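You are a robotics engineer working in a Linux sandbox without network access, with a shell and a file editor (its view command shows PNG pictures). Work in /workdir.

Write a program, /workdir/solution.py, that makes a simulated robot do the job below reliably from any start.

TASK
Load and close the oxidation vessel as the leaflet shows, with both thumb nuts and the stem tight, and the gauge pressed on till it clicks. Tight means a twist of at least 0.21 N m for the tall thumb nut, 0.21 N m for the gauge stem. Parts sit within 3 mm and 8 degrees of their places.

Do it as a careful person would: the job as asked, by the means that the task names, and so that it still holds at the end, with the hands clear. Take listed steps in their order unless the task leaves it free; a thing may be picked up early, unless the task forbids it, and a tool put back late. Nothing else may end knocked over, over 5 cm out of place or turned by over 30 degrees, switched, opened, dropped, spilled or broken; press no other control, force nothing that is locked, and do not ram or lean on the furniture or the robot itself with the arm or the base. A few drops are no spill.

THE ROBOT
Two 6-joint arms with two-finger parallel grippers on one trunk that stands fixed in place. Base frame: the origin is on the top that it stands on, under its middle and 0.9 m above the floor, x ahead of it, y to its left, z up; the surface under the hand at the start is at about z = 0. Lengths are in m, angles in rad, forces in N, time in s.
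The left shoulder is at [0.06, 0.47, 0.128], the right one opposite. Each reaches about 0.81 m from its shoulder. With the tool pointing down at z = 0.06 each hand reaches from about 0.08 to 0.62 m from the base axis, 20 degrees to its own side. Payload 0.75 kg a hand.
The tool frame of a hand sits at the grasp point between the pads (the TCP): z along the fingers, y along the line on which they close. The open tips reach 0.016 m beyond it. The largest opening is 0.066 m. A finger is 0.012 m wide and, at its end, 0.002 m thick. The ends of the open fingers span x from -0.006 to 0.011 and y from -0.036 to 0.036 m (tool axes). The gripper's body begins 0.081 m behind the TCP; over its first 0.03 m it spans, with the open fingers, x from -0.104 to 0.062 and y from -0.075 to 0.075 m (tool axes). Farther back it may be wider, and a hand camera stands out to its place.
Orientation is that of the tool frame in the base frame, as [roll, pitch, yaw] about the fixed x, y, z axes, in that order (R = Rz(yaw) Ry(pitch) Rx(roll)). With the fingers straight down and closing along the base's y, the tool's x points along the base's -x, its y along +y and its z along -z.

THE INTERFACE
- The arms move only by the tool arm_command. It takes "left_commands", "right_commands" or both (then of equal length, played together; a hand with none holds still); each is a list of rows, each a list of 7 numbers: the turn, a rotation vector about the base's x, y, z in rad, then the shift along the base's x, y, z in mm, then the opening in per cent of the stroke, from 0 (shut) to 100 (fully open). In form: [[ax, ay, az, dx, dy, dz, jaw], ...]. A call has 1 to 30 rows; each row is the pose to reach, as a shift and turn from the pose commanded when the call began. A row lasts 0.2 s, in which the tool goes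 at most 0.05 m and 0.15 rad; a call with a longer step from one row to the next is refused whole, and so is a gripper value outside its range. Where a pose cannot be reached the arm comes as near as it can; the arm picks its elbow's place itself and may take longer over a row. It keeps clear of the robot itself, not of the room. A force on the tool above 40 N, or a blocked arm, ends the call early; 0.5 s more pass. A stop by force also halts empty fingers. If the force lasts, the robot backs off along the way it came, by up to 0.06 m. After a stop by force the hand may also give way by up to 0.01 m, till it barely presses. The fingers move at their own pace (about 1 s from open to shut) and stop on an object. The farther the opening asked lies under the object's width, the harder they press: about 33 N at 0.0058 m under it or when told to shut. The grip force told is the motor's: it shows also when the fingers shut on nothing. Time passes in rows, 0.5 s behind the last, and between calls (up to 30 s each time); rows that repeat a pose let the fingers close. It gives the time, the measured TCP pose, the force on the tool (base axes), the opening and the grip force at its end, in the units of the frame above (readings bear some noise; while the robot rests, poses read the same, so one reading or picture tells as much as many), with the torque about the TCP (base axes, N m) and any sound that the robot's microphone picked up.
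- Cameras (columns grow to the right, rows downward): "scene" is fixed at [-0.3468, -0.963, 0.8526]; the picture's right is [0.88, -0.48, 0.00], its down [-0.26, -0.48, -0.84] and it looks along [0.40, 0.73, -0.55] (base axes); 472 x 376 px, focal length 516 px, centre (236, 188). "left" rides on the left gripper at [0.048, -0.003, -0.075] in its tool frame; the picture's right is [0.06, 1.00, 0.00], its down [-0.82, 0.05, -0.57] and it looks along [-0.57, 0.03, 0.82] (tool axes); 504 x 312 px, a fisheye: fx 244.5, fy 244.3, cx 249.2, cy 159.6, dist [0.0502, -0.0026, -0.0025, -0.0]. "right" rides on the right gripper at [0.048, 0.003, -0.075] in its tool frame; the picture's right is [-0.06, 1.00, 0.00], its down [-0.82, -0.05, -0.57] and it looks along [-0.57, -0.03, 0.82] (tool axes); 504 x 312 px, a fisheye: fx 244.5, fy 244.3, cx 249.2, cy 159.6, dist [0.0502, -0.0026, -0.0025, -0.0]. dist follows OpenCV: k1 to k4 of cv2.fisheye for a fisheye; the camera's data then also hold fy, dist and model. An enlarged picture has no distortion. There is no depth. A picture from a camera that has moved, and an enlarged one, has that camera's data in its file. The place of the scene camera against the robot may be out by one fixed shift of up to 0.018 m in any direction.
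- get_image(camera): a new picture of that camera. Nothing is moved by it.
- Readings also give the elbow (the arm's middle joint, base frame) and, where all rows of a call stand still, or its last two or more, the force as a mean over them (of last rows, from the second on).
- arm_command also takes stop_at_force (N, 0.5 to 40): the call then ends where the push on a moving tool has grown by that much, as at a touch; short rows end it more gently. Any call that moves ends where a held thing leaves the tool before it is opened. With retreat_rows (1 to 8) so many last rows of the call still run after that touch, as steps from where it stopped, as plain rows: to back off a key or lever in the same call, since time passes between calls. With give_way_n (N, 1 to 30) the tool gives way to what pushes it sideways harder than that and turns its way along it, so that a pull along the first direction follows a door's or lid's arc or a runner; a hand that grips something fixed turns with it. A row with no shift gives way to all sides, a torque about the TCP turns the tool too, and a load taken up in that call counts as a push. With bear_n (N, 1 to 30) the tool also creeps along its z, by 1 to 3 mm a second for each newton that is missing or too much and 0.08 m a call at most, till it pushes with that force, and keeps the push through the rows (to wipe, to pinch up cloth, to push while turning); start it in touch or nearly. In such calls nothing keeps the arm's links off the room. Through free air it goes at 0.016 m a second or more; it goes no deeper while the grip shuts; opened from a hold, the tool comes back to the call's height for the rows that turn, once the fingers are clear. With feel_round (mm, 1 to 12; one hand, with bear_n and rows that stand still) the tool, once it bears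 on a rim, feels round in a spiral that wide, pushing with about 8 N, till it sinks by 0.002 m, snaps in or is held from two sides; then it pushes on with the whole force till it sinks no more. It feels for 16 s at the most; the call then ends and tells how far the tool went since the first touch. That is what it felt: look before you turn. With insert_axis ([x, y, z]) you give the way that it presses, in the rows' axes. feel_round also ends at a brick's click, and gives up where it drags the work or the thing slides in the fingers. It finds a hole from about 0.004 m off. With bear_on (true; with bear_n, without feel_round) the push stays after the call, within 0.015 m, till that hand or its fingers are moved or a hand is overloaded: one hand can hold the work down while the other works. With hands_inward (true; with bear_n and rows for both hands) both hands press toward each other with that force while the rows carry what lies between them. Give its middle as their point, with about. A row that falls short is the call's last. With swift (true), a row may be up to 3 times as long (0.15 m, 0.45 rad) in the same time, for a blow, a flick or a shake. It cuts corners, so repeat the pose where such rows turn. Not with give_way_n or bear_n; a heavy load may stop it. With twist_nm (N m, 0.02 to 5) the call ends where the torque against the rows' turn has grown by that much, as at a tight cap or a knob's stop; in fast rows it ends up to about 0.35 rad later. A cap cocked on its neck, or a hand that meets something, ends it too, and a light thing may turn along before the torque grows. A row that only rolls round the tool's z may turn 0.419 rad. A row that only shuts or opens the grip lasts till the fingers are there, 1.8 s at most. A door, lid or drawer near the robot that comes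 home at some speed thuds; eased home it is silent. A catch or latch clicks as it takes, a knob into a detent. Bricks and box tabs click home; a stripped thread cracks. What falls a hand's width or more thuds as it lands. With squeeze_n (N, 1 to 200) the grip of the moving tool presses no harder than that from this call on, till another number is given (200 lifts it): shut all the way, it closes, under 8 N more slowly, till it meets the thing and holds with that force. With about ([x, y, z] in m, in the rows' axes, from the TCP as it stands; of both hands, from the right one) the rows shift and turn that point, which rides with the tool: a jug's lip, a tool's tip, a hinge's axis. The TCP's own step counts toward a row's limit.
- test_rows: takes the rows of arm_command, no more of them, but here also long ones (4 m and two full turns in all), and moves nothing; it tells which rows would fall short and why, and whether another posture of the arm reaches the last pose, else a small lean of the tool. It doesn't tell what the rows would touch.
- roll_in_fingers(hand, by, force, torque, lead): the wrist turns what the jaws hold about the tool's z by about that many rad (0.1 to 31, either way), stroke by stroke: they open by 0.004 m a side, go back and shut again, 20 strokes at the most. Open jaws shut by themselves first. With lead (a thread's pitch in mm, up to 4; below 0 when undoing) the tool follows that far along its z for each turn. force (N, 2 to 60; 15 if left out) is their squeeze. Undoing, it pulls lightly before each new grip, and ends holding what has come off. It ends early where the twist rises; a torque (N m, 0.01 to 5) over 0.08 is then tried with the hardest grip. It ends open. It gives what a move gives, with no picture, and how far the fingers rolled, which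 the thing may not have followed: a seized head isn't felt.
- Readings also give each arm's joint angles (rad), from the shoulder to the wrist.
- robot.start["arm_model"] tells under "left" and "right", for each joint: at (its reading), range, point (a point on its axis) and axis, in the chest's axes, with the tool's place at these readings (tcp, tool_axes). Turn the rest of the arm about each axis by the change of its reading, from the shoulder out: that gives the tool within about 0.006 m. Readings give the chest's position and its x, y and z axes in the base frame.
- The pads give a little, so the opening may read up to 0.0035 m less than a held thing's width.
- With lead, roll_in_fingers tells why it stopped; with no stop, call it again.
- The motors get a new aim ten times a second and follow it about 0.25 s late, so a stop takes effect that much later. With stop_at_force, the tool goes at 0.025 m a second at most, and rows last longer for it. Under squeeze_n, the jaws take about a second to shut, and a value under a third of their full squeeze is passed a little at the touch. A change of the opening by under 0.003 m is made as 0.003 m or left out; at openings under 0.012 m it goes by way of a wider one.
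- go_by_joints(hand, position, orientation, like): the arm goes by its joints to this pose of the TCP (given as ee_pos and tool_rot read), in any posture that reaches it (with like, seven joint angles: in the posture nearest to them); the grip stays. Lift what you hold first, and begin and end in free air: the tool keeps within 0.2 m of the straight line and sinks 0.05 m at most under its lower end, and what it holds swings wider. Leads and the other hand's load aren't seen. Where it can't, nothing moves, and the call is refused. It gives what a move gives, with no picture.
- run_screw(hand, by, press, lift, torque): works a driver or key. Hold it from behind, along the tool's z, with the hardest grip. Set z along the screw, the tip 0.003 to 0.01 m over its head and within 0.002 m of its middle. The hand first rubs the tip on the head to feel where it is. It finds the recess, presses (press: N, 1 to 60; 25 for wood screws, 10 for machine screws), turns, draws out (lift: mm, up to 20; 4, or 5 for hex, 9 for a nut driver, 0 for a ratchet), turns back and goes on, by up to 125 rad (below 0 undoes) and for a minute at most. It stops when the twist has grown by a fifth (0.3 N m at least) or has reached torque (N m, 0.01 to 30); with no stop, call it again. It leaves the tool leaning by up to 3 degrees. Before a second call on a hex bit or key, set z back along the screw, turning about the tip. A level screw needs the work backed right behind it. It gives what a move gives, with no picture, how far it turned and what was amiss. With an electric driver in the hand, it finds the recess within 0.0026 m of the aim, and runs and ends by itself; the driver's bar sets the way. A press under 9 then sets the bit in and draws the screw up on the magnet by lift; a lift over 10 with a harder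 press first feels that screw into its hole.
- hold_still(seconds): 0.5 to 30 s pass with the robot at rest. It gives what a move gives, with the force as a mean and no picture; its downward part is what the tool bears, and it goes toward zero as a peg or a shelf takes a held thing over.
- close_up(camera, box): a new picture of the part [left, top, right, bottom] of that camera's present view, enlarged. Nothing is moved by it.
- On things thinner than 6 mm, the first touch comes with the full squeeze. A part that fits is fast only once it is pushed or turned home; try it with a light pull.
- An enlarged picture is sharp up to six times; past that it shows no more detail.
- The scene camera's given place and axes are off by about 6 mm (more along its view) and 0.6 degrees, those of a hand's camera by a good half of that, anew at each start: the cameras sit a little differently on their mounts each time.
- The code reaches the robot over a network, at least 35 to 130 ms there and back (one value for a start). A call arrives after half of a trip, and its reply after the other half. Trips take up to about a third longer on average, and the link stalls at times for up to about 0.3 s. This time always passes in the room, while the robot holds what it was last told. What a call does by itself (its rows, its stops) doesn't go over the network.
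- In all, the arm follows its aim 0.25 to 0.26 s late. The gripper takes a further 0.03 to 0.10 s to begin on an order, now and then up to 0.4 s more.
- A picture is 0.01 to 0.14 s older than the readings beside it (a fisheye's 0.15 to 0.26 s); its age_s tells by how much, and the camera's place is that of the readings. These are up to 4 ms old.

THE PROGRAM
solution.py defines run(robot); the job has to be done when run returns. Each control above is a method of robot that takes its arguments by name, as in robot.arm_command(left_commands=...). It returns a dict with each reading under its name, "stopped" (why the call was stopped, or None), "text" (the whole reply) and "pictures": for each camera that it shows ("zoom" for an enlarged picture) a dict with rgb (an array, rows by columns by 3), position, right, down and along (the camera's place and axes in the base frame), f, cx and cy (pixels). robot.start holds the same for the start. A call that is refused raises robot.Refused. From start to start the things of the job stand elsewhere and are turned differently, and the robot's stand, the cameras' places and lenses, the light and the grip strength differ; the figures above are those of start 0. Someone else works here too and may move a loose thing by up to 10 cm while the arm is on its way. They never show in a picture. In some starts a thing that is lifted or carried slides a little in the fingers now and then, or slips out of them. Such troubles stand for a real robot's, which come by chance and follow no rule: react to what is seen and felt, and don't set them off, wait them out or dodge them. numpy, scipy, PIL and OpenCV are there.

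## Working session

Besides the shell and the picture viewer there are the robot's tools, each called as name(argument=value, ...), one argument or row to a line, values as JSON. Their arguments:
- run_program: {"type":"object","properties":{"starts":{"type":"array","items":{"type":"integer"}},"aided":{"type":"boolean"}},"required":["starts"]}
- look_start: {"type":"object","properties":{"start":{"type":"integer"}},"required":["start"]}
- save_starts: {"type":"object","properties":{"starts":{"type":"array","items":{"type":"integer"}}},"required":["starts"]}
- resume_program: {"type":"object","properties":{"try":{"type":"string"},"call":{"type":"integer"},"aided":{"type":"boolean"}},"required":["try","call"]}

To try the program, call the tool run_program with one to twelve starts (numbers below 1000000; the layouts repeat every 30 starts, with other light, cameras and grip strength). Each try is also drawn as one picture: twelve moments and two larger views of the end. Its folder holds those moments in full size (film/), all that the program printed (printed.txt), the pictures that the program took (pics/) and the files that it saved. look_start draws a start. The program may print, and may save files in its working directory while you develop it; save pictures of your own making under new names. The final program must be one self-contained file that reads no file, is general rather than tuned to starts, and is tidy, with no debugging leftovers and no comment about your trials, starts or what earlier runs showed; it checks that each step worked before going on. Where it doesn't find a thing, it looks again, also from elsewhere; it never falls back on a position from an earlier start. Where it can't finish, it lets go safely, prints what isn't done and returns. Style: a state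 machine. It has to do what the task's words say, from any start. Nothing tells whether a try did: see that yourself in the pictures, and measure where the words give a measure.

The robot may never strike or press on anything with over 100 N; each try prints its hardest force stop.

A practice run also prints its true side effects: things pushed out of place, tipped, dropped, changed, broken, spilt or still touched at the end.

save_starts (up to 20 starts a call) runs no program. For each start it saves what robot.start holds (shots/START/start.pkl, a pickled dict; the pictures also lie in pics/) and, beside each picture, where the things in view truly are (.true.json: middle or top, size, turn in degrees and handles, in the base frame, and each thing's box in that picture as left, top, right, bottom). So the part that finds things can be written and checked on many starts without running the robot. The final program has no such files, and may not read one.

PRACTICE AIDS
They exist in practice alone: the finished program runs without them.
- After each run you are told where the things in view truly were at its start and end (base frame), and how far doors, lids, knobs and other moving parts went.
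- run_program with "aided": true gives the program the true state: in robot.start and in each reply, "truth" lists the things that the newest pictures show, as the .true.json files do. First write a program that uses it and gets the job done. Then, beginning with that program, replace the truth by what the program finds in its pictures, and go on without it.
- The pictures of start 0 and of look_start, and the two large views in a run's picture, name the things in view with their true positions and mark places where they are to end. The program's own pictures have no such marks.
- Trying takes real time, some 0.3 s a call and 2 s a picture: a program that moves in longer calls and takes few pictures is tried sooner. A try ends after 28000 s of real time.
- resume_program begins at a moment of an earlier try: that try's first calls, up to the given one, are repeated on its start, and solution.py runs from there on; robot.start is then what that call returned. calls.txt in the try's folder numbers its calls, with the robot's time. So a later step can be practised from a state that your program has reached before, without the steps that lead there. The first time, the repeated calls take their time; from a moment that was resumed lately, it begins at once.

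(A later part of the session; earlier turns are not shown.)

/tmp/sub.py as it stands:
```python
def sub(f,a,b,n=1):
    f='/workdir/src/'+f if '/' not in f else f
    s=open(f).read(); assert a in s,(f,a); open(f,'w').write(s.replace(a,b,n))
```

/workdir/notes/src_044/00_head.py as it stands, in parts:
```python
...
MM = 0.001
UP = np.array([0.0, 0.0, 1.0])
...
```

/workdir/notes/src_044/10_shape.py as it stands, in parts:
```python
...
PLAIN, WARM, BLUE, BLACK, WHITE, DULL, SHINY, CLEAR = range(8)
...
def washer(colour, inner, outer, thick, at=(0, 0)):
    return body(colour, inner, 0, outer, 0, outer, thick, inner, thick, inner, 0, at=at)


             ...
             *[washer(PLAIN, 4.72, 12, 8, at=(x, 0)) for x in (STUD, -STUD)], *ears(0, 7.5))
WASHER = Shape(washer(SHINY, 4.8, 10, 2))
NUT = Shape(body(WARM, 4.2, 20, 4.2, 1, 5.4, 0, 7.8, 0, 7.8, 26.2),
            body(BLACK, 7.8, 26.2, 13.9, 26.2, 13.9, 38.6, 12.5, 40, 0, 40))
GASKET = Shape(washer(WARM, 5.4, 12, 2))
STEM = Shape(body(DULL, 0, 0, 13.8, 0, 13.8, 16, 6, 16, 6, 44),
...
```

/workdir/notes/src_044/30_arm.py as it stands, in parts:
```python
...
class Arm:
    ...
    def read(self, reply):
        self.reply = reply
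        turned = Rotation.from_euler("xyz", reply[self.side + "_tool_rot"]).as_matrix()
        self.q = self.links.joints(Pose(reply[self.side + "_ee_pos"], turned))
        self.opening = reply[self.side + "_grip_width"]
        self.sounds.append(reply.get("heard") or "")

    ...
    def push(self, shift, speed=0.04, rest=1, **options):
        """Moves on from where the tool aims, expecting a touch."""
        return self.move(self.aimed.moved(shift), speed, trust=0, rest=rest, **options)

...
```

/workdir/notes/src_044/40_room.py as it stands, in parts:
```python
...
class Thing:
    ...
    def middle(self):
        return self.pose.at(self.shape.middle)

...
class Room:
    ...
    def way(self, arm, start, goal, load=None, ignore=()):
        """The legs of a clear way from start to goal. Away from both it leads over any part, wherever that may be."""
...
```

```bash
cd /workdir && export OMP_NUM_THREADS=1 OPENBLAS_NUM_THREADS=1; cat /tmp/sub.py; sed -n 318,336p src/80_job.py; sed -n 1,40p dev/t_find.py | cut -c1-220; cat dev/t_check3.py | head -30 | cut -c1-220
```

```text
def sub(f,a,b,n=1):
    f='/workdir/src/'+f if '/' not in f else f
    s=open(f).read(); assert a in s,(f,a); open(f,'w').write(s.replace(a,b,n))
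    def insert(self):
        """Lowers the part, first just into its entry and then all the way."""
        arm, part, kind = self.arm, self.part, self.part.kind
        deeper = max(self.move.hold.at(TIP)[2] - part.in_hand.local(TIP)[2], 0)
        entry, lowest = kind.entry - kind.seat, kind.drop + kind.thread + deeper * bool(kind.drop)
        above = self.held.p[2] - part.seat(self.base).p[2]
        arm.aim = arm.q
        for height in [entry - 0.009, lowest] if entry > lowest + 0.016 else [lowest]:
            for _ in range(1 if kind.flat else 2):
                arm.push(-(above - height + (0.004 if height == kind.thread else 0)) * UP)
                before, above = above, -self.miss(0, 2 * MM)[2]
                log("lowered", (self.held.p - part.seat(self.base).p) * 1000, "wanted", height * 1000, np.degrees(self.held.lean), arm.reply[arm.side + "_wrist_force"])
                if above < height + 0.003 or above > before - 0.004:
                    break
            if above > height + (4.5 if not kind.flat else 3 if self.held.lean < 0.1 else 2) * MM:
                raise Trouble("the %s does not go in" % part.name)
        return self.screw if kind.thread else self.release

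    def screw(self):
exec(open('/workdir/dev/sv.py').read())
for k in range(int(sys.argv[1]),30,int(sys.argv[2])):
    sc=load_scene(k); t0=time.time(); L=[]
    def log(*a): L.append(a)
    sc.leaflet=find_leaflet([a.view(s) for a,s in sc.shots],sc.vessel.pose); sc.locate(sc.parts,sc.shots)
    bad=[]
    for p in sc.parts:
        if p.pose is None: bad.append(p.name+' MISSING'); continue
        t=min(sc.truth[NAMES[p.name]],key=lambda t:np.linalg.norm(t['centre']-p.middle)); d=(p.middle-t['centre'])*1000
        if np.linalg.norm(d)>13 or abs(np.degrees(p.pose.lean)-t['tilt'])>14 or p.name=='head' and abs(wrap(p.pose.yaw-np.radians(t['yaw']),np.pi))>.1: bad.append('%s %s %d/%d'%(p.name,d.round(),np.degrees(p.pose.lean),t
        if len(p.kind.ribs) and (p.rib_heading is None or abs(wrap(p.rib_heading-np.pi/2-np.radians(t['yaw'])))>.1): bad.append('%s rib %s'%(p.name,p.rib_heading))
    print(k,round(time.time()-t0),bad)
    pickle.dump(([(p.pose and (p.pose.p,p.pose.R),p.rib_heading) for p in sc.parts],[b.pose and (b.pose.p,b.pose.R) for b in sc.boards],(sc.leaflet.p,sc.leaflet.R),L),open('/workdir/cal/found%d.pkl'%k,'wb'))
# t_check3.py START STEP : verdicts of off_seat on present and absent parts in the check pictures; prints the wrong ones
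exec(open('/workdir/dev/cp.py').read())
exec(open('/workdir/dev/show.py').read().split('\n',2)[2].split("if __name__")[0])
import re
runs=[r for r in sorted(glob.glob('/workdir/runs/0'+(sys.argv[3] if len(sys.argv)>3 else '3[0-39]')+'_start*'))[::-1] if os.path.exists(r+'/log.txt') and '031_start52' not in r]
N=collections.Counter()
for R in runs[int(sys.argv[1])::int(sys.argv[2])]:
    L=open(R+'/log.txt').read()
    for cp in sorted(glob.glob(R+'/cp/*_check_*.pkl')):
        n=int(os.path.basename(cp)[:4]); m=re.search(r'\[%d \d+\] +(f\d+_(mix|VESSEL))'%(n+1),L)
        if not m: continue
        try: job=load_cp(os.path.basename(R),'%04d_check'%n)
        except Exception as e: continue
        d=load_fit(R+'/fits/%s.pkl'%m.group(1)); sc=job.scene; sc.seen=d['P']; v=d['view']; p=job.part; k=sc.parts.index(p)
        for q in sc.parts: q.kind=KINDS[q.name]; q.shape=q.kind.shape
        def test(q):
            f=sc.off_seat(v,q)
            mid=q.seat().at(q.shape.middle); T=d['truth'].get(NAMES[q.name],[])
            t=min(T,key=lambda t:np.linalg.norm(mid-t['centre'])) if T else None
            off=t and (np.array(t['centre'])-mid)*1000; tilt=t and (min(t['tilt'],180-t['tilt']) if q.kind.flat or q.name in('coil','spring') else t['tilt'])
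            c='abs' if not t or np.hypot(*off[:2])>30 or off[2]<-25 else 'sea' if np.hypot(*off[:2])<12 and tilt<6 and abs(off[2])<7 else 'off'
            if not t and q is p: c='?'
            got='abs' if not f else 'sea' if np.hypot(*f.pose.p[:2])<4*MM and f.pose.p[2]<4*MM+q.kind.thread and f.pose.lean<.13 and (q.name!='ring' or f.quality>.65) else 'off'
            N[c,got]+=1
            if c!=got and c!='?': print(os.path.basename(R),m.group(1),q.name,q is p,c,got,t and (off.round().astype(int).tolist(),tilt),f and ('%.2f'%f.quality,f.count,(f.pose.p*1000).round(1).tolist(),round(np.degrees(
        test(p)
        p.seated,p.pose=True,p.seat()
        if p.name=='ring' and sc.parts[3].seated: test(sc.parts[3])
        for j in {0:[1,2],1:[2],2:[3,4],3:[4],4:[5],5:[6,7],6:[8],7:[9],10:[11],11:[12]}.get(k,[]):
            if j<len(sc.parts) and not sc.parts[j].seated: test(sc.parts[j])
```

```bash
cd /workdir && export OMP_NUM_THREADS=1 OPENBLAS_NUM_THREADS=1; python3 - <<'EOF'
exec(open('/tmp/sub.py').read())
sub('10_shape.py','washer(SHINY, 4.8, 10, 2)','washer(SHINY, 4.8, 9.85, 2.1)')
sub('10_shape.py','washer(WARM, 5.4, 12, 2)','washer(WARM, 5.6, 11.8, 1.5)')
sub('80_job.py','''        """Lowers the part, first just into its entry and then all the way."""''','''        """Lowers the part, first just into its entry and then all the way. Where it hangs, it is nudged to the middle."""''')
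sub('80_job.py','''            for _ in range(1 if kind.flat else 2):
                arm.push(-(above - height + (0.004 if height == kind.thread else 0)) * UP)
                before, above = above, -self.miss(0, 2 * MM)[2]
''','''            nudge = 0
            for _ in range(1 if kind.flat else 2):
                arm.push(nudge - (above - height + (0.004 if height == kind.thread else 0)) * UP)
                miss = self.miss(0, 2 * MM)
                before, above, nudge = above, -miss[2], np.clip(miss * [1, 1, 0], -1.5 * MM, 1.5 * MM)
''')
EOF
python3 dev/build.py exp/hooks.py; (python3 dev/t_find.py 0 2 > /tmp/f0.txt 2>&1 & python3 dev/t_find.py 1 2 > /tmp/f1.txt 2>&1; wait); sort -n /tmp/f0.txt /tmp/f1.txt | cut -c1-200 | tr '\n' ';'
```

```text
0 15 [];1 16 ['nut [-0. -0. -3.] 76/60'];2 17 [];3 16 [];4 18 [];5 18 [];6 18 [];7 18 [];8 18 [];9 17 [];10 18 ['liner MISSING'];11 15 [];12 18 [];13 17 [];14 16 ['coil [-14.  -2.  -4.] 1/0'];15 17 [];16 17 [];17 19 [];18 18 [];19 17 [];20 17 [];21 16 [];22 16 ['head [13.  1. -1.] 0/0', 'nut [14. -2. -5.] 89/96'];23 17 [];24 18 [];25 17 [];26 17 [];27 18 [];28 17 [];29 20 [];
```

run_program(
  starts=[127,128,132,134,137,138,139,140,141,142,144,145],
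  aided=true,
)

```text
start 127: the program ran to its end; ended at 1703 s after 877 calls; force stops 0; side effects: none; picture: runs/045_start127/film.png
truly, at the start (base frame, m): glass liner middle [0.54, 0.223, 0.042], turned -28.0 degrees; copper coil middle [0.346, 0.366, 0.037], turned 0.0 degrees; white liner cover middle [0.367, 0.28, 0.009], turned -92.0 degrees; hold-down spring middle [0.339, 0.194, 0.008], turned 78.0 degrees; black seal ring middle [0.191, 0.32, 0.018], turned -71.0 degrees; steel vessel head middle [0.336, -0.196, 0.025], turned 101.0 degrees; steel washer middle [0.213, 0.254, 0.017], turned -71.0 degrees; steel washer middle [0.23, 0.207, 0.017], turned -71.0 degrees; copper gasket middle [0.136, -0.121, 0.017], turned -113.0 degrees; tall thumb nut middle [0.356, -0.042, 0.012], turned -143.0 degrees; tall thumb nut middle [0.229, 0.085, 0.014], turned 153.0 degrees; gauge stem middle [0.415, 0.091, 0.012], turned -91.0 degrees; pressure gauge middle [0.066, -0.222, 0.02], turned 68.0 degrees; rib board middle [0.21, 0.264, 0.008], turned -71.0 degrees; peg board middle [0.141, -0.11, 0.011], turned -113.0 degrees; leaflet middle [0.664, -0.066, 0.133], turned -92.0 degrees
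truly, at the end (base frame, m): glass liner middle [0.34, 0.07, 0.062], turned -27.0 degrees; copper coil middle [0.34, 0.07, 0.061], turned 102.0 degrees; white liner cover middle [0.34, 0.07, 0.11], turned -8.0 degrees; hold-down spring middle [0.34, 0.07, 0.118], turned 81.0 degrees; black seal ring middle [0.34, 0.071, 0.09], turned 83.0 degrees; steel vessel head middle [0.34, 0.07, 0.117], turned 90.0 degrees; steel washer middle [0.34, 0.008, 0.101], turned 3.0 degrees; steel washer middle [0.34, 0.132, 0.101], turned -162.0 degrees; copper gasket middle [0.339, 0.069, 0.133], turned -80.0 degrees; tall thumb nut middle [0.34, 0.132, 0.122], turned 132.0 degrees; tall thumb nut middle [0.34, 0.008, 0.122], turned -178.0 degrees; gauge stem middle [0.34, 0.07, 0.164], turned 168.0 degrees; pressure gauge middle [0.339, 0.07, 0.203], turned -175.0 degrees; steel ball pot middle [0.357, -0.552, 0.016], turned -78.0 degrees; black ball cup middle [0.25, -0.55, 0.006], turned -90.0 degrees; bronze thrust disc middle [0.25, -0.65, 0.005], turned -90.0 degrees
lift: the stem is not in the hand
insert: the gauge does not go in
insert: the gauge does not go in
insert: the gauge does not go in
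insert: the gauge does not go in
insert: the gauge does not go in
The vessel is loaded and closed.

start 128: the program ran to its end; ended at 1429 s after 741 calls; force stops 0; side effects: none; picture: runs/045_start128/film.png
truly, at the start (base frame, m): glass liner middle [0.266, 0.029, 0.042], turned -79.0 degrees; copper coil middle [0.489, 0.208, 0.037], turned 109.0 degrees; white liner cover middle [0.489, 0.09, 0.009], turned 90.0 degrees; hold-down spring middle [0.342, 0.22, 0.008], turned 24.0 degrees; black seal ring middle [0.169, 0.193, 0.018], turned -107.0 degrees; steel vessel head middle [0.414, -0.279, 0.025], turned -136.0 degrees; steel washer middle [0.148, 0.127, 0.017], turned -107.0 degrees; steel washer middle [0.133, 0.079, 0.017], turned -107.0 degrees; copper gasket middle [0.113, -0.151, 0.017], turned -76.0 degrees; tall thumb nut middle [0.377, 0.066, 0.012], turned -58.0 degrees; tall thumb nut middle [0.448, -0.082, 0.014], turned -25.0 degrees; gauge stem middle [0.382, -0.164, 0.012], turned 3.0 degrees; pressure gauge middle [0.283, -0.075, 0.02], turned 49.0 degrees; peg board middle [0.11, -0.139, 0.011], turned -76.0 degrees; rib board middle [0.151, 0.136, 0.008], turned -107.0 degrees; leaflet middle [0.646, -0.175, 0.133], turned -82.0 degrees
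truly, at the end (base frame, m): glass liner middle [0.34, -0.03, 0.062], turned -4.0 degrees; copper coil middle [0.339, -0.029, 0.061], turned 162.0 degrees; hold-down spring middle [0.34, -0.03, 0.118], turned 119.0 degrees; black seal ring middle [0.339, -0.029, 0.09], turned 107.0 degrees; steel vessel head middle [0.34, -0.03, 0.117], turned 90.0 degrees; steel washer middle [0.34, 0.032, 0.101], turned -168.0 degrees; steel washer middle [0.34, -0.092, 0.101], turned 13.0 degrees; tall thumb nut middle [0.34, -0.092, 0.122], turned -94.0 degrees; tall thumb nut middle [0.34, 0.032, 0.122], turned -136.0 degrees; gauge stem middle [0.34, -0.03, 0.164], turned -161.0 degrees; pressure gauge middle [0.34, -0.03, 0.204], turned 79.0 degrees; steel ball pot middle [0.357, -0.652, 0.016], turned -78.0 degrees; black ball cup middle [0.25, -0.65, 0.006], turned -90.0 degrees; computer mouse middle [0.08, 0.628, 0.019], turned -95.0 degrees; bronze thrust disc middle [0.25, -0.75, 0.005], turned -90.0 degrees
The vessel is loaded and closed.

start 132: the program ran to its end; ended at 1551 s after 791 calls; force stops 0; side effects: none; picture: runs/045_start132/film.png
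truly, at the start (base frame, m): glass liner middle [0.234, 0.091, 0.042], turned 171.0 degrees; copper coil middle [0.487, 0.279, 0.037], turned -178.0 degrees; white liner cover middle [0.386, 0.034, 0.009], turned -170.0 degrees; hold-down spring middle [0.373, 0.191, 0.008], turned -20.0 degrees; black seal ring middle [0.095, 0.289, 0.018], turned -62.0 degrees; steel vessel head middle [0.372, -0.126, 0.025], turned -158.0 degrees; steel washer middle [0.127, 0.227, 0.017], turned -62.0 degrees; steel washer middle [0.151, 0.183, 0.017], turned -62.0 degrees; copper gasket middle [0.124, -0.199, 0.017], turned -112.0 degrees; tall thumb nut middle [0.16, 0.055, 0.012], turned 148.0 degrees; tall thumb nut middle [0.177, -0.018, 0.014], turned 158.0 degrees; gauge stem middle [0.328, 0.105, 0.012], turned -38.0 degrees; pressure gauge middle [0.39, -0.26, 0.02], turned -125.0 degrees; leaflet middle [0.591, -0.135, 0.133], turned -97.0 degrees; rib board middle [0.123, 0.236, 0.008], turned -62.0 degrees; peg board middle [0.129, -0.187, 0.011], turned -112.0 degrees
truly, at the end (base frame, m): glass liner middle [0.29, 0.02, 0.062], turned -176.0 degrees; copper coil middle [0.29, 0.019, 0.061], turned -87.0 degrees; white liner cover middle [0.29, 0.02, 0.11], turned 174.0 degrees; hold-down spring middle [0.29, 0.02, 0.118], turned 162.0 degrees; black seal ring middle [0.29, 0.02, 0.09], turned 85.0 degrees; steel vessel head middle [0.29, 0.02, 0.117], turned 90.0 degrees; steel washer middle [0.29, 0.082, 0.101], turned -17.0 degrees; steel washer middle [0.29, -0.042, 0.101], turned -167.0 degrees; tall thumb nut middle [0.29, 0.082, 0.122], turned 110.0 degrees; tall thumb nut middle [0.29, -0.042, 0.122], turned -112.0 degrees; gauge stem middle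 [0.29, 0.02, 0.164], turned 119.0 degrees; pressure gauge middle [0.29, 0.02, 0.203], turned -169.0 degrees; steel ball pot middle [0.307, -0.602, 0.016], turned -78.0 degrees; black ball cup middle [0.2, -0.6, 0.006], turned -90.0 degrees; bronze thrust disc middle [0.2, -0.7, 0.005], turned -90.0 degrees; rib board middle [0.122, 0.237, 0.008], turned -62.0 degrees
The vessel is loaded and closed.

start 134: the program ran to its end; ended at 1467 s after 762 calls; force stops 0; side effects: none; picture: runs/045_start134/film.png
truly, at the start (base frame, m): glass liner middle [0.609, 0.181, 0.042], turned -3.0 degrees; copper coil middle [0.136, 0.297, 0.037], turned 163.0 degrees; white liner cover middle [0.527, 0.311, 0.009], turned -33.0 degrees; hold-down spring middle [0.491, -0.044, 0.008], turned 1.0 degrees; black seal ring middle [0.361, 0.19, 0.018], turned -128.0 degrees; steel vessel head middle [0.408, -0.188, 0.025], turned -104.0 degrees; steel washer middle [0.318, 0.135, 0.017], turned -128.0 degrees; steel washer middle [0.287, 0.096, 0.017], turned -128.0 degrees; copper gasket middle [0.157, -0.226, 0.017], turned -97.0 degrees; tall thumb nut middle [0.498, -0.286, 0.012], turned -87.0 degrees; tall thumb nut middle [0.434, -0.03, 0.014], turned -77.0 degrees; gauge stem middle [0.291, -0.104, 0.012], turned 99.0 degrees; pressure gauge middle [0.179, -0.157, 0.028], turned -9.0 degrees; rib board middle [0.324, 0.143, 0.008], turned -128.0 degrees; peg board middle [0.159, -0.215, 0.011], turned -97.0 degrees; leaflet middle [0.635, -0.085, 0.133], turned -91.0 degrees
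truly, at the end (base frame, m): glass liner middle [0.339, -0.03, 0.062], turned 61.0 degrees; copper coil middle [0.339, -0.031, 0.061], turned 61.0 degrees; white liner cover middle [0.34, -0.03, 0.11], turned 19.0 degrees; black seal ring middle [0.34, -0.03, 0.09], turned 113.0 degrees; steel vessel head middle [0.34, -0.03, 0.117], turned 90.0 degrees; steel washer middle [0.34, -0.092, 0.101], turned -174.0 degrees; steel washer middle [0.339, 0.032, 0.101], turned 156.0 degrees; tall thumb nut middle [0.34, -0.092, 0.122], turned -148.0 degrees; tall thumb nut middle [0.34, 0.032, 0.122], turned 141.0 degrees; gauge stem middle [0.34, -0.03, 0.164], turned -177.0 degrees; pressure gauge middle [0.34, -0.03, 0.203], turned -113.0 degrees; steel ball pot middle [0.357, -0.652, 0.016], turned -78.0 degrees; black ball cup middle [0.25, -0.65, 0.006], turned -90.0 degrees; computer mouse middle [0.08, 0.628, 0.019], turned -95.0 degrees; peg board middle [0.158, -0.215, 0.011], turned -97.0 degrees; bronze thrust disc middle [0.25, -0.75, 0.005], turned -90.0 degrees
check: the ring is not home
The vessel is loaded and closed.

start 137: the program ran to its end; ended at 1433 s after 771 calls; force stops 0; side effects: none; picture: runs/045_start137/film.png
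truly, at the start (base frame, m): glass liner middle [0.357, 0.341, 0.042], turned 122.0 degrees; copper coil middle [0.212, 0.037, 0.037], turned -5.0 degrees; white liner cover middle [0.379, 0.134, 0.009], turned 145.0 degrees; hold-down spring middle [0.45, 0.152, 0.008], turned 33.0 degrees; black seal ring middle [0.246, 0.288, 0.018], turned -126.0 degrees; steel vessel head middle [0.337, -0.304, 0.025], turned -121.0 degrees; steel washer middle [0.205, 0.232, 0.017], turned -126.0 degrees; steel washer middle [0.176, 0.191, 0.017], turned -126.0 degrees; copper gasket middle [0.189, -0.201, 0.017], turned -84.0 degrees; tall thumb nut middle [0.074, -0.13, 0.012], turned 162.0 degrees; tall thumb nut middle [0.076, -0.299, 0.014], turned 65.0 degrees; gauge stem middle [0.337, -0.054, 0.012], turned 163.0 degrees; pressure gauge middle [0.278, -0.083, 0.02], turned 79.0 degrees; rib board middle [0.211, 0.24, 0.008], turned -126.0 degrees; peg board middle [0.187, -0.189, 0.011], turned -84.0 degrees; leaflet middle [0.571, -0.133, 0.133], turned -96.0 degrees
truly, at the end (base frame, m): glass liner middle [0.29, 0.02, 0.062], turned -161.0 degrees; copper coil middle [0.29, 0.02, 0.061], turned 13.0 degrees; white liner cover middle [0.29, 0.02, 0.11], turned 73.0 degrees; hold-down spring middle [0.29, 0.02, 0.118], turned 110.0 degrees; black seal ring middle [0.29, 0.02, 0.09], turned 90.0 degrees; steel vessel head middle [0.29, 0.019, 0.117], turned 90.0 degrees; steel washer middle [0.29, 0.082, 0.101], turned -153.0 degrees; steel washer middle [0.29, -0.042, 0.101], turned -174.0 degrees; tall thumb nut middle [0.29, -0.042, 0.122], turned -170.0 degrees; tall thumb nut middle [0.29, 0.082, 0.122], turned 164.0 degrees; gauge stem middle [0.29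, 0.019, 0.164], turned 158.0 degrees; pressure gauge middle [0.29, 0.019, 0.204], turned 3.0 degrees; steel ball pot middle [0.307, -0.602, 0.016], turned -78.0 degrees; black ball cup middle [0.2, -0.6, 0.006], turned -90.0 degrees; rib board middle [0.211, 0.24, 0.008], turned -126.0 degrees; bronze thrust disc middle [0.2, -0.7, 0.005], turned -90.0 degrees
check: the ring is not home
reach: the head is not where it was
The vessel is loaded and closed.

start 138: the program ran to its end; ended at 609 s after 322 calls; force stops 0; side effects: none; picture: runs/045_start138/film.png
truly, at the start (base frame, m): glass liner middle [0.323, 0.198, 0.042], turned 58.0 degrees; copper coil middle [0.374, 0.352, 0.037], turned -168.0 degrees; white liner cover middle [0.398, 0.161, 0.009], turned -2.0 degrees; hold-down spring middle [0.186, 0.163, 0.008], turned -103.0 degrees; black seal ring middle [0.22, 0.446, 0.018], turned -101.0 degrees; steel vessel head middle [0.353, -0.063, 0.025], turned -39.0 degrees; steel washer middle [0.207, 0.377, 0.017], turned -101.0 degrees; steel washer middle [0.198, 0.328, 0.017], turned -101.0 degrees; copper gasket middle [0.205, -0.054, 0.017], turned -86.0 degrees; tall thumb nut middle [0.293, -0.107, 0.012], turned -149.0 degrees; tall thumb nut middle [0.392, 0.051, 0.012], turned -11.0 degrees; gauge stem middle [0.086, 0.059, 0.012], turned 117.0 degrees; pressure gauge middle [0.154, -0.246, 0.02], turned 84.0 degrees; peg board middle [0.204, -0.042, 0.011], turned -86.0 degrees; rib board middle [0.209, 0.387, 0.008], turned -101.0 degrees; leaflet middle [0.6, 0.039, 0.133], turned -83.0 degrees
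truly, at the end (base frame, m): glass liner middle [0.289, 0.121, 0.062], turned 60.0 degrees; copper coil middle [0.289, 0.12, 0.061], turned -59.0 degrees; white liner cover middle [0.289, 0.12, 0.11], turned -1.0 degrees; hold-down spring middle [0.289, 0.12, 0.118], turned -99.0 degrees; black seal ring middle [0.289, 0.121, 0.09], turned -103.0 degrees; steel vessel head middle [0.29, 0.121, 0.117], turned 90.0 degrees; steel washer middle [0.364, 0.122, 0.001], turned -37.0 degrees; steel washer middle [0.29, 0.183, 0.101], turned -175.0 degrees; copper gasket middle [0.205, -0.054, 0.017], turned -86.0 degrees; tall thumb nut middle [0.293, -0.107, 0.012], turned -149.0 degrees; tall thumb nut middle [0.392, 0.051, 0.012], turned -11.0 degrees; gauge stem middle [0.086, 0.059, 0.012], turned 117.0 degrees; pressure gauge middle [0.154, -0.246, 0.02], turned 84.0 degrees; steel ball pot middle [0.307, -0.502, 0.016], turned -78.0 degrees; black ball cup middle [0.2, -0.5, 0.006], turned -90.0 degrees; rib board middle [0.209, 0.387, 0.008], turned -101.0 degrees
check: the ring is not home
reach: the head is not where it was
carry: the left arm was stopped: stopped in row 5 (left hand): the arm was blocked; the commanded pose is now the measured one
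insert: the washer does not go in
insert: the washer does not go in
insert: the washer does not go in
set_down: there is no room for the left hand
set_down: there is no room for the left hand
set_down: there is no room for the left hand
set_down: there is no room for the left hand
set_down: there is no room for the left hand
set_down: there is no room for the left hand
set_down: there is no room for the left hand
set_down: there is no room for the left hand
set_down: there is no room for the left hand
set_down: there is no room for the left hand
Not done: washer, nut, nut, gasket, stem, gauge

start 139: the program ran to its end; ended at 1470 s after 789 calls; force stops 0; side effects: none; picture: runs/045_start139/film.png
truly, at the start (base frame, m): glass liner middle [0.056, 0.31, 0.042], turned 33.0 degrees; copper coil middle [0.374, 0.498, 0.037], turned -2.0 degrees; white liner cover middle [0.255, 0.311, 0.009], turned 162.0 degrees; hold-down spring middle [0.319, 0.341, 0.008], turned 142.0 degrees; black seal ring middle [0.256, 0.538, 0.018], turned -102.0 degrees; steel vessel head middle [0.356, -0.01, 0.025], turned -126.0 degrees; steel washer middle [0.242, 0.47, 0.017], turned -102.0 degrees; steel washer middle [0.231, 0.421, 0.017], turned -102.0 degrees; copper gasket middle [0.154, 0.091, 0.017], turned -61.0 degrees; tall thumb nut middle [0.319, 0.135, 0.012], turned 48.0 degrees; tall thumb nut middle [0.392, 0.153, 0.014], turned 165.0 degrees; gauge stem middle [0.409, 0.248, 0.012], turned -62.0 degrees; pressure gauge middle [0.108, -0.064, 0.02], turned 144.0 degrees; rib board middle [0.244, 0.479, 0.008], turned -102.0 degrees; steel ball pot middle [0.307, -0.402, 0.016], turned -78.0 degrees; bronze thrust disc middle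 [0.2, -0.5, 0.005], turned -90.0 degrees
truly, at the end (base frame, m): copper coil middle [0.29, 0.219, 0.061], turned 106.0 degrees; white liner cover middle [0.289, 0.22, 0.11], turned 162.0 degrees; hold-down spring middle [0.289, 0.22, 0.118], turned 141.0 degrees; black seal ring middle [0.289, 0.22, 0.09], turned -93.0 degrees; steel vessel head middle [0.29, 0.22, 0.117], turned 90.0 degrees; steel washer middle [0.29, 0.159, 0.101], turned 159.0 degrees; steel washer middle [0.29, 0.282, 0.101], turned -13.0 degrees; tall thumb nut middle [0.29, 0.158, 0.122], turned 21.0 degrees; tall thumb nut middle [0.29, 0.282, 0.122], turned -124.0 degrees; gauge stem middle [0.29, 0.22, 0.164], turned 138.0 degrees; pressure gauge middle [0.29, 0.22, 0.203], turned 6.0 degrees; rib board middle [0.244, 0.479, 0.008], turned -102.0 degrees; steel ball pot middle [0.307, -0.402, 0.016], turned -78.0 degrees; bronze thrust disc middle [0.2, -0.5, 0.005], turned -90.0 degrees; black ball cup middle [0.2, -0.4, 0.006], turned -90.0 degrees; leaflet middle [0.549, -0.55, 0.133], turned -90.0 degrees
reach: the liner is not where it was
The vessel is loaded and closed.

start 140: the program ran to its end; ended at 1425 s after 785 calls; force stops 0; side effects: none; picture: runs/045_start140/film.png
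truly, at the start (base frame, m): glass liner middle [0.253, 0.3, 0.042], turned 155.0 degrees; copper coil middle [0.426, -0.019, 0.037], turned 133.0 degrees; white liner cover middle [0.514, 0.078, 0.009], turned -141.0 degrees; black seal ring middle [0.22, 0.215, 0.018], turned -90.0 degrees; steel vessel head middle [0.423, -0.342, 0.025], turned 93.0 degrees; steel washer middle [0.221, 0.145, 0.017], turned -90.0 degrees; steel washer middle [0.221, 0.095, 0.017], turned -90.0 degrees; copper gasket middle [0.259, -0.308, 0.017], turned -89.0 degrees; tall thumb nut middle [0.246, -0.082, 0.012], turned -68.0 degrees; tall thumb nut middle [0.16, -0.327, 0.014], turned 169.0 degrees; gauge stem middle [0.342, -0.18, 0.012], turned -73.0 degrees; pressure gauge middle [0.157, -0.231, 0.02], turned -25.0 degrees; leaflet middle [0.59, -0.218, 0.133], turned -87.0 degrees; rib board middle [0.22, 0.155, 0.008], turned -90.0 degrees; peg board middle [0.259, -0.296, 0.011], turned -89.0 degrees
truly, at the end (base frame, m): glass liner middle [0.34, -0.03, 0.062], turned -115.0 degrees; copper coil middle [0.339, -0.03, 0.061], turned 139.0 degrees; black seal ring middle [0.339, -0.03, 0.09], turned 114.0 degrees; steel vessel head middle [0.34, -0.03, 0.117], turned -90.0 degrees; steel washer middle [0.34, -0.092, 0.101], turned -17.0 degrees; steel washer middle [0.34, 0.032, 0.101], turned 165.0 degrees; copper gasket middle [0.34, -0.031, 0.133], turned 105.0 degrees; tall thumb nut middle [0.34, -0.092, 0.122], turned -76.0 degrees; tall thumb nut middle [0.34, 0.032, 0.122], turned 44.0 degrees; gauge stem middle [0.34, -0.03, 0.164], turned -142.0 degrees; pressure gauge middle [0.34, -0.03, 0.203], turned -146.0 degrees; steel ball pot middle [0.357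, -0.652, 0.016], turned -78.0 degrees; peg board middle [0.259, -0.296, 0.011], turned -89.0 degrees; black ball cup middle [0.25, -0.65, 0.006], turned -90.0 degrees; computer mouse middle [0.08, 0.628, 0.019], turned -95.0 degrees; bronze thrust disc middle [0.25, -0.75, 0.005], turned -90.0 degrees
carry: the left arm was stopped: stopped in row 7 (left hand): the held thing left the tool; the commanded pose is now the measured one
check: the ring is not home
insert: the washer does not go in
align: the washer is not seen in the hand
insert: the washer does not go in
insert: the washer does not go in
insert: the washer does not go in
insert: the washer does not go in
screw: the stem is not in the hand
The vessel is loaded and closed.

start 141: the program ran to its end; ended at 1461 s after 763 calls; force stops 0; side effects: none; picture: runs/045_start141/film.png
truly, at the start (base frame, m): glass liner middle [0.007, 0.097, 0.042], turned -63.0 degrees; copper coil middle [0.514, 0.293, 0.037], turned 156.0 degrees; white liner cover middle [0.419, 0.128, 0.009], turned -129.0 degrees; hold-down spring middle [0.121, 0.358, 0.008], turned 171.0 degrees; black seal ring middle [0.278, 0.258, 0.018], turned -84.0 degrees; steel vessel head middle [0.309, -0.339, 0.025], turned -72.0 degrees; steel washer middle [0.285, 0.188, 0.017], turned -84.0 degrees; steel washer middle [0.29, 0.138, 0.017], turned -84.0 degrees; copper gasket middle [0.111, -0.199, 0.017], turned -82.0 degrees; tall thumb nut middle [0.365, 0.059, 0.012], turned 106.0 degrees; tall thumb nut middle [0.356, -0.111, 0.014], turned -105.0 degrees; gauge stem middle [0.245, -0.041, 0.012], turned -1.0 degrees; pressure gauge middle [0.169, -0.346, 0.02], turned -177.0 degrees; rib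 board middle [0.284, 0.198, 0.008], turned -84.0 degrees; peg board middle [0.109, -0.187, 0.011], turned -82.0 degrees; leaflet middle [0.589, -0.167, 0.133], turned -100.0 degrees
truly, at the end (base frame, m): copper coil middle [0.289, 0.019, 0.061], turned -115.0 degrees; white liner cover middle [0.29, 0.02, 0.11], turned -159.0 degrees; hold-down spring middle [0.29, 0.02, 0.118], turned -60.0 degrees; black seal ring middle [0.29, 0.02, 0.09], turned 95.0 degrees; steel vessel head middle [0.29, 0.019, 0.117], turned 90.0 degrees; steel washer middle [0.29, -0.042, 0.101], turned -15.0 degrees; steel washer middle [0.29, 0.081, 0.101], turned -60.0 degrees; tall thumb nut middle [0.29, 0.082, 0.122], turned -136.0 degrees; tall thumb nut middle [0.29, -0.042, 0.122], turned -170.0 degrees; gauge stem middle [0.29, 0.019, 0.164], turned -127.0 degrees; pressure gauge middle [0.29, 0.019, 0.203], turned -26.0 degrees; steel ball pot middle [0.307, -0.602, 0.016], turned -78.0 degrees; black ball cup middle [0.2, -0.6, 0.006], turned -90.0 degrees; bronze thrust disc middle [0.2, -0.7, 0.005], turned -90.0 degrees; rib board middle [0.283, 0.199, 0.008], turned -84.0 degrees; leaflet middle [0.549, -0.75, 0.133], turned -90.0 degrees
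check: the ring is not home
lift: the stem is not in the hand
The vessel is loaded and closed.

start 142: the program ran to its end; ended at 1438 s after 750 calls; force stops 0; side effects: none; picture: runs/045_start142/film.png
truly, at the start (base frame, m): glass liner middle [0.215, 0.177, 0.042], turned -14.0 degrees; copper coil middle [0.35, 0.207, 0.037], turned 171.0 degrees; white liner cover middle [0.467, 0.221, 0.009], turned -100.0 degrees; hold-down spring middle [0.405, 0.376, 0.008], turned 15.0 degrees; black seal ring middle [0.106, 0.256, 0.018], turned -92.0 degrees; steel vessel head middle [0.272, -0.1, 0.025], turned 143.0 degrees; steel washer middle [0.104, 0.186, 0.017], turned -92.0 degrees; steel washer middle [0.102, 0.136, 0.017], turned -92.0 degrees; copper gasket middle [0.106, -0.188, 0.017], turned -110.0 degrees; tall thumb nut middle [0.121, -0.242, 0.016], turned -30.0 degrees; tall thumb nut middle [0.099, -0.007, 0.012], turned 0.0 degrees; gauge stem middle [0.292, 0.021, 0.012], turned 62.0 degrees; pressure gauge middle [0.038, -0.271, 0.02], turned -176.0 degrees; leaflet middle [0.525, -0.075, 0.133], turned -86.0 degrees; rib board middle [0.104, 0.196, 0.008], turned -92.0 degrees; peg board middle [0.11, -0.176, 0.011], turned -110.0 degrees
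truly, at the end (base frame, m): glass liner middle [0.24, 0.069, 0.062], turned -12.0 degrees; copper coil middle [0.24, 0.069, 0.061], turned -100.0 degrees; white liner cover middle [0.24, 0.07, 0.11], turned -26.0 degrees; hold-down spring middle [0.241, 0.07, 0.118], turned 92.0 degrees; black seal ring middle [0.24, 0.069, 0.09], turned -90.0 degrees; steel vessel head middle [0.24, 0.07, 0.117], turned 90.0 degrees; steel washer middle [0.239, 0.132, 0.101], turned -159.0 degrees; steel washer middle [0.24, 0.008, 0.101], turned 178.0 degrees; tall thumb nut middle [0.24, 0.132, 0.122], turned 40.0 degrees; tall thumb nut middle [0.24, 0.008, 0.122], turned 156.0 degrees; gauge stem middle [0.24, 0.07, 0.164], turned 89.0 degrees; pressure gauge middle [0.24, 0.07, 0.203], turned -93.0 degrees; steel ball pot middle [0.257, -0.552, 0.016], turned -78.0 degrees; black ball cup middle [0.15, -0.55, 0.006], turned -90.0 degrees; leaflet middle [0.499, -0.7, 0.133], turned -90.0 degrees; bronze thrust disc middle [0.15, -0.65, 0.005], turned -90.0 degrees
reach: the cover is not where it was
reach: the fingers do not get round the gauge
The vessel is loaded and closed.

start 144: the program ran to its end; ended at 1156 s after 598 calls; force stops 0; side effects: none; picture: runs/045_start144/film.png
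truly, at the start (base frame, m): glass liner middle [0.498, 0.248, 0.042], turned 18.0 degrees; copper coil middle [0.211, 0.311, 0.037], turned -9.0 degrees; white liner cover middle [0.48, 0.032, 0.009], turned 29.0 degrees; hold-down spring middle [0.258, 0.015, 0.008], turned 6.0 degrees; black seal ring middle [0.163, 0.171, 0.018], turned -111.0 degrees; steel vessel head middle [0.146, -0.273, 0.025], turned 89.0 degrees; steel washer middle [0.138, 0.105, 0.017], turned -111.0 degrees; steel washer middle [0.121, 0.058, 0.017], turned -111.0 degrees; copper gasket middle [0.245, -0.262, 0.017], turned -90.0 degrees; tall thumb nut middle [0.341, -0.256, 0.012], turned 29.0 degrees; tall thumb nut middle [0.343, -0.384, 0.014], turned -48.0 degrees; gauge stem middle [0.42, -0.145, 0.012], turned 111.0 degrees; pressure gauge middle [0.44, -0.053, 0.02], turned 153.0 degrees; peg board middle [0.245, -0.25, 0.011], turned -90.0 degrees; rib board middle [0.142, 0.114, 0.008], turned -111.0 degrees; leaflet middle [0.661, -0.174, 0.133], turned -93.0 degrees
truly, at the end (base frame, m): glass liner middle [0.341, -0.03, 0.062], turned 74.0 degrees; copper coil middle [0.34, -0.03, 0.061], turned -128.0 degrees; white liner cover middle [0.34, -0.03, 0.11], turned 15.0 degrees; hold-down spring middle [0.34, -0.031, 0.118], turned 4.0 degrees; black seal ring middle [0.341, -0.03, 0.09], turned 177.0 degrees; steel vessel head middle [0.34, -0.031, 0.117], turned -90.0 degrees; steel washer middle [0.34, 0.032, 0.101], turned -157.0 degrees; steel washer middle [0.34, -0.092, 0.101], turned 9.0 degrees; copper gasket middle [0.245, -0.262, 0.017], turned -90.0 degrees; tall thumb nut middle [0.341, -0.256, 0.012], turned 29.0 degrees; tall thumb nut middle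 [0.404, -0.589, 0.012], turned -20.0 degrees; gauge stem middle [0.42, -0.145, 0.012], turned 111.0 degrees; pressure gauge middle [0.44, -0.053, 0.02], turned 153.0 degrees; steel ball pot middle [0.357, -0.652, 0.016], turned -78.0 degrees; black ball cup middle [0.25, -0.65, 0.006], turned -90.0 degrees; peg board middle [0.245, -0.25, 0.011], turned -90.0 degrees
check: the ring is not home
set_down: the right arm was stopped: stopped in row 5 (right hand): the held thing left the tool; the commanded pose is now the measured one
check: the nut is not on its seat
check: the nut is not on its seat
check: the nut is not on its seat
check: the nut is not on its seat
reach: the nut is not where it was
check: the nut is not on its seat
check: the nut is not on its seat
check: the nut is not on its seat
check: the nut is not on its seat
Not done: nut, nut, gasket, stem, gauge

start 145: the program ran to its end; ended at 1418 s after 748 calls; force stops 0; side effects: none; picture: runs/045_start145/film.png
truly, at the start (base frame, m): glass liner middle [0.356, 0.149, 0.042], turned 162.0 degrees; copper coil middle [0.378, 0.082, 0.037], turned 171.0 degrees; white liner cover middle [0.198, 0.062, 0.009], turned -28.0 degrees; hold-down spring middle [0.141, 0.296, 0.008], turned 83.0 degrees; black seal ring middle [0.254, 0.283, 0.018], turned -94.0 degrees; steel vessel head middle [0.393, -0.215, 0.025], turned -86.0 degrees; steel washer middle [0.249, 0.213, 0.017], turned -94.0 degrees; steel washer middle [0.245, 0.163, 0.017], turned -94.0 degrees; copper gasket middle [0.222, -0.189, 0.017], turned -94.0 degrees; tall thumb nut middle [0.186, -0.253, 0.016], turned 176.0 degrees; tall thumb nut middle [0.128, -0.124, 0.014], turned 149.0 degrees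; gauge stem middle [0.328, -0.035, 0.012], turned -154.0 degrees; pressure gauge middle [0.216, -0.351, 0.02], turned 90.0 degrees; rib board middle [0.249, 0.223, 0.008], turned -94.0 degrees; peg board middle [0.223, -0.177, 0.011], turned -94.0 degrees; leaflet middle [0.587, -0.145, 0.133], turned -96.0 degrees
truly, at the end (base frame, m): glass liner middle [0.29, 0.019, 0.062], turned -1.0 degrees; copper coil middle [0.29, 0.018, 0.061], turned -87.0 degrees; white liner cover middle [0.29, 0.019, 0.11], turned -150.0 degrees; hold-down spring middle [0.29, 0.02, 0.118], turned -47.0 degrees; black seal ring middle [0.29, 0.019, 0.09], turned 90.0 degrees; steel vessel head middle [0.29, 0.019, 0.117], turned -90.0 degrees; steel washer middle [0.29, -0.041, 0.101], turned 90.0 degrees; steel washer middle [0.29, 0.083, 0.101], turned 12.0 degrees; copper gasket middle [0.29, 0.019, 0.133], turned 148.0 degrees; tall thumb nut middle [0.29, -0.042, 0.122], turned -141.0 degrees; tall thumb nut middle [0.29, 0.082, 0.122], turned -170.0 degrees; gauge stem middle [0.29, 0.019, 0.164], turned -6.0 degrees; pressure gauge middle [0.29, 0.019, 0.203], turned 1.0 degrees; steel ball pot middle [0.307, -0.602, 0.016], turned -78.0 degrees; black ball cup middle [0.2, -0.6, 0.006], turned -90.0 degrees; bronze thrust disc middle [0.2, -0.7, 0.005], turned -90.0 degrees
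align: the cover is not in the hand
check: the ring is not home
insert: the washer does not go in
The vessel is loaded and closed.
```

```bash
cd /workdir; cat dev/lg; grep -n "STATE lift washer" runs/045_start138/log.txt; W=210 dev/lg 045_start138 255 325 "f[0-9]+_" | head -70
```

```text
#!/bin/bash
# lg RUN_START from to [grep -v pattern]
d=$(ls -d /workdir/runs/$1* | tail -1)
awk -v a=${2:-0} -v b=${3:-99999} '{n=substr($1,2)+0; if($0 !~ /^\[/ || (n>=a && n<=b)) print}' $d/log.txt | grep -v -E "joints allow|of its own|stops so far|${4:-   approach}" | sed -e 's/  */ /g' -e 's/\[ /[/g' -e 's/np.float64//g'| cut -c1-${W:-240}
390:[233 444] STATE lift washer left
431:[256 476] STATE lift washer left
[256 476] grasp depth [0.38 -0.14 -0.79]
[256 476] TRUTH reach washer [([0.207, 0.377, 0.017], 0, 0.016, -101.0), ([0.29, 0.182, 0.101], 0, 0.1, -175.0)]
[256 476] STATE lift washer left
[257 478] closed 0.0191 17.9
[259 479] held 0.0191 [3.77 -0.12 10.11] [-0.14 0.39 -0.71]
[259 479] STATE carry washer left
[260 486] STATE align washer left
[261 486] miss [-1.67 1.63 -9.79] [-0.11 -0.05 0. ]
[262 489] approach [-0.82 0.42 -1.27]
[263 492] approach [0.4 -0.6 1.02]
[264 492] miss [-0.27 -0.55 1.72] [0.12 -0.1 -0. ]
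[265 495] approach [0.6 0.19 1.28]
[266 498] approach [0.29 -0.64 -0.49]
[267 500] approach [0.21 0.45 -1.64]
[268 500] miss [0.24 0.08 -0.99] [0.08 0.06 0. ]
[268 500] STATE insert washer left
[270 502] lowered [0.29 -0.41 8.04] wanted 5.1202 22.1459 [1.4, -0.1, 6.5]
[270 502] TROUBLE insert the washer does not go in [([0.29, 0.057, 0.109], 22, 0.104, 171.0), ([0.29, 0.182, 0.101], 0, 0.1, -175.0)]
[270 502] STATE recover washer left
[271 504] STATE carry washer left
[272 507] STATE align washer left
[273 507] miss [-1.47 2.44 -8.4 ] [-0.47 0.23 -0. ]
[274 510] approach [-0.53 -2.29 0.43]
[275 513] approach [0.25 1.07 -0.81]
[276 515] approach [-0.39 0.52 0.72]
[277 515] miss [-0.76 0.35 0.6 ] [-0.15 -0.14 -0. ]
[278 519] approach [-0.95 0.13 0.69]
[279 521] approach [0.32 0.7 -0.57]
[280 524] approach [0.62 -0.4 -0.55]
[281 527] approach [-0.44 -0.95 -1.29]
[282 527] miss [-0.45 -1.17 -1.36] [0.07 0.29 -0. ]
[283 530] approach [1.75 0.44 0.73]
[284 533] approach [-0.79 -0.08 -0.4 ]
[285 536] approach [-1.08 -0.26 0.29]
[286 538] approach [0.61 -1.16 1.6 ]
[287 538] miss [0.16 -1.66 1.4 ] [-0.05 -0.24 0. ]
[288 542] approach [-0.28 -0.71 -0.39]
[289 544] approach [-0.69 0.23 -1.24]
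[290 547] approach [-0.58 0.65 0.22]
[291 550] approach [-0.3 0.23 0.25]
[292 550] miss [-0.19 0.32 0.18] [0.24 -0.07 0. ]
[292 550] STATE insert washer left
[294 551] lowered [0.63 -1.55 8.19] wanted 3.5 13.9853 [-1.1, 2.3, 5.5]
[294 551] TROUBLE insert the washer does not go in [([0.29, 0.056, 0.109], 15, 0.106, -173.0), ([0.29, 0.182, 0.101], 0, 0.1, -175.0)]
[294 551] STATE recover washer left
[295 553] STATE carry washer left
[297 562] STATE align washer left
[298 562] miss [-1.33 3.1 -13.42] [2.5 -0.89 0. ]
[299 565] approach [-0.08 -0.29 2.04]
[300 565] miss [-0.52 -0.31 2.53] [0.11 -0.37 -0. ]
[301 568] approach [-0.09 0.04 -0.73]
[302 568] miss [-0.06 0.25 -0.41] [0.41 0.2 0. ]
[302 568] STATE insert washer left
[304 570] lowered [0.23 -1.13 9.33] wanted 3.5 2.7079 [-0.9, -0.8, 5.8]
[304 570] TROUBLE insert the washer does not go in [([0.29, 0.055, 0.111], 3, 0.109, -22.0), ([0.29, 0.182, 0.101], 0, 0.1, -175.0)]
[304 570] STATE recover washer left
[305 572] STATE set_down washer left
[305 572] TROUBLE set_down there is no room for the left hand [([0.288, 0.057, 0.134], 5, 0.132, -22.0), ([0.29, 0.182, 0.101], 0, 0.1, -175.0)]
[305 572] STATE recover washer left
[306 573] STATE set_down washer left
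[306 573] TROUBLE set_down there is no room for the left hand [([0.289, 0.058, 0.162], 3, 0.161, -22.0), ([0.29, 0.182, 0.101], 0, 0.1, -175.0)]
[306 573] STATE recover washer left
[307 574] STATE set_down washer left
[307 574] TROUBLE set_down there is no room for the left hand [([0.288, 0.057, 0.193], 4, 0.191, -22.0), ([0.29, 0.182, 0.101], 0, 0.1, -175.0)]
[307 574] STATE recover washer left
[308 575] STATE set_down washer left
[308 575] TROUBLE set_down there is no room for the left hand [([0.291, 0.055, 0.221], 9, 0.218, -22.0), ([0.29, 0.182, 0.101], 0, 0.1, -175.0)]
[308 575] STATE recover washer left
[309 576] STATE set_down washer left
[309 576] TROUBLE set_down there is no room for the left hand [([0.292, 0.054, 0.254], 15, 0.25, -21.0), ([0.29, 0.182, 0.101], 0, 0.1, -175.0)]
```

```bash
cd /workdir && grep -n "left the tool" runs/045_start144/log.txt | cut -c1-60; W=200 dev/lg 045_start144 290 480 "f[0-9]+_|grasp" | head -70
```

```text
502:[313 597] STOP arm_command stopped in row 5 (right hand)
503:[313 597] NOTE arm_command stopped in row 5 (right hand)
505:[313 597] TROUBLE set_down the right arm was stopped: st
[290 561] approach [1.05 0.94 1.18]
[291 564] approach [-0.63 -0.81 -1.04]
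[292 564] miss [-0.49 -0.97 -1.52] [0.22 -0.01 -0. ]
[293 567] approach [0.5 -0.29 0.55]
[294 570] approach [-0.68 0.17 -0.23]
[295 573] approach [-0.07 -0.16 -0.66]
[296 573] miss [0.12 0.48 -0.17] [0.18 -0.05 0. ]
[296 573] STATE insert washer right
[298 574] lowered [0.11 -0.57 3.98] wanted 3.5 0.0738 [0.3, 0.2, 1.2]
[298 574] TRUTH insert washer [([0.34, 0.032, 0.101], 0, 0.1, -157.0), ([0.34, -0.092, 0.104], 2, 0.102, 9.0)]
[298 574] STATE release washer right
[301 578] STATE check washer right
[302 578] inspect washer 0.8284 True [0.1 -0.16 0.23] 0.1041
[302 578] TRUTH check washer [([0.34, 0.032, 0.101], 0, 0.1, -157.0), ([0.34, -0.092, 0.101], 0, 0.1, 9.0)]
[302 578] STATE plan nut right
[302 578] PLAN 0.68 right (27.8, 34, 4) tilt -52 [0.81 1.28 2.22 -0.88 0.89 -0.87] (array([290. , 142.03, 0. ]), (0.0))
[302 578] STATE reach nut right
[306 591] approach [-0.24 -0.47 -0.69]
[309 592] TRUTH reach nut [([0.341, -0.256, 0.012], 77, -0.006, 29.0), ([0.343, -0.384, 0.014], 90, 0.0, -48.0)]
[309 592] STATE lift nut right
[310 594] closed 0.0264 33.0
[312 595] held 0.0264 [4.33 -0.28 11.39] [0.18 -0.46 -0.25]
[312 595] STATE set_down nut right
[313 597] STOP arm_command stopped in row 5 (right hand): the held thing left the tool; the commanded pose is now the measured one
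[313 597] NOTE arm_command stopped in row 5 (right hand) the held thing left the tool; the commanded pose is now the measured one
[313 597] big miss right [38.2 -507.5 95.6] [-98.9 16.6 77.7] q0 [0.83 1.39 2.17 -0.8 1.02 -0.99] q [0.82 1.61 1.99 -0.69 1.32 -1.29] dq [-582. 1025. 1061. 280. 523. -2679.]
[313 597] TROUBLE set_down the right arm was stopped: stopped in row 5 (right hand): the held thing left the tool; the commanded pose is now the measured one [([0.341, -0.256, 0.012], 77, -0.006, 29.0
[313 597] STATE recover nut right
[316 601] STATE find nut right
[318 603] candidates [(0.1), (0.08), (0.06)]
[320 605] candidates [(0.1), (0.08), (0.06), 0.0, 0.0]
[322 608] candidates [(0.16), (0.09), (0.08), (0.06), 0.0, 0.0]
[324 611] candidates [(0.16), (0.09), (0.08), (0.05), 0.0, 0.0]
[326 616] candidates [(0.16), (0.13), (0.08), (0.07), 0.0, 0.0]
[352 655] candidates [(0.15), (0.14), (0.14), (0.14), (0.13), (0.12)]
[352 655] TRUTH find nut [([0.341, -0.256, 0.012], 77, -0.006, 29.0), ([0.404, -0.589, 0.012], 78, -0.008, -20.0)]
[352 655] STATE revisit nut right
[353 666] STATE check nut right
[354 666] inspect nut 0.1561 False [2.34 -1.1 -3.5 ] 1.5646
[354 666] TROUBLE check the nut is not on its seat [([0.341, -0.256, 0.012], 77, -0.006, 29.0), ([0.404, -0.589, 0.012], 78, -0.008, -20.0)]
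[354 666] STATE recover nut right
[354 666] STATE find nut right
[356 670] candidates [(0.09), (0.05)]
[358 673] candidates [(0.07), (0.06), (0.03)]
[360 676] candidates [(0.06), (0.05), (0.03)]
[362 680] candidates [(0.06), (0.05), (0.03)]
[364 684] candidates [(0.11), (0.05), (0.04)]
[390 725] candidates [(0.2), (0.19), (0.17), (0.15), (0.14), (0.11)]
[390 725] TRUTH find nut [([0.341, -0.256, 0.012], 77, -0.006, 29.0), ([0.404, -0.589, 0.012], 78, -0.008, -20.0)]
[390 725] STATE revisit nut right
[391 736] STATE check nut right
[392 736] inspect nut 0.2285 False [2.21 -1.46 -2.47] 0.7616
[392 736] TROUBLE check the nut is not on its seat [([0.341, -0.256, 0.012], 77, -0.006, 29.0), ([0.404, -0.589, 0.012], 78, -0.008, -20.0)]
[392 736] STATE recover nut right
[392 736] STATE find nut right
[394 740] candidates [(0.12)]
[396 742] candidates [(0.06), (0.0), 0.0, 0.0]
[398 746] candidates [(0.17), (0.08), (0.06), (0.0), 0.0, 0.0]
[400 749] candidates [(0.17), (0.08), (0.05), (0.0), 0.0, 0.0]
[402 754] candidates [(0.17), (0.12), (0.11), (0.06), (0.0), 0.0]
[428 803] candidates [(0.17), (0.14), (0.09), (0.08), (0.08), (0.07)]
[428 803] TRUTH find nut [([0.341, -0.256, 0.012], 77, -0.006, 29.0), ([0.404, -0.589, 0.012], 78, -0.008, -20.0)]
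[428 803] STATE revisit nut right
[429 813] STATE check nut right
[430 813] inspect nut 0.1765 False [1.84 -0.97 -1.55] 0.7891
[430 813] TROUBLE check the nut is not on its seat [([0.341, -0.256, 0.012], 77, -0.006, 29.0), ([0.404, -0.589, 0.012], 78, -0.008, -20.0)]
[430 813] STATE recover nut right
[430 813] STATE find nut right
[432 818] candidates [(0.06), (0.05)]
[434 820] candidates [(0.04), (0.03)]
```

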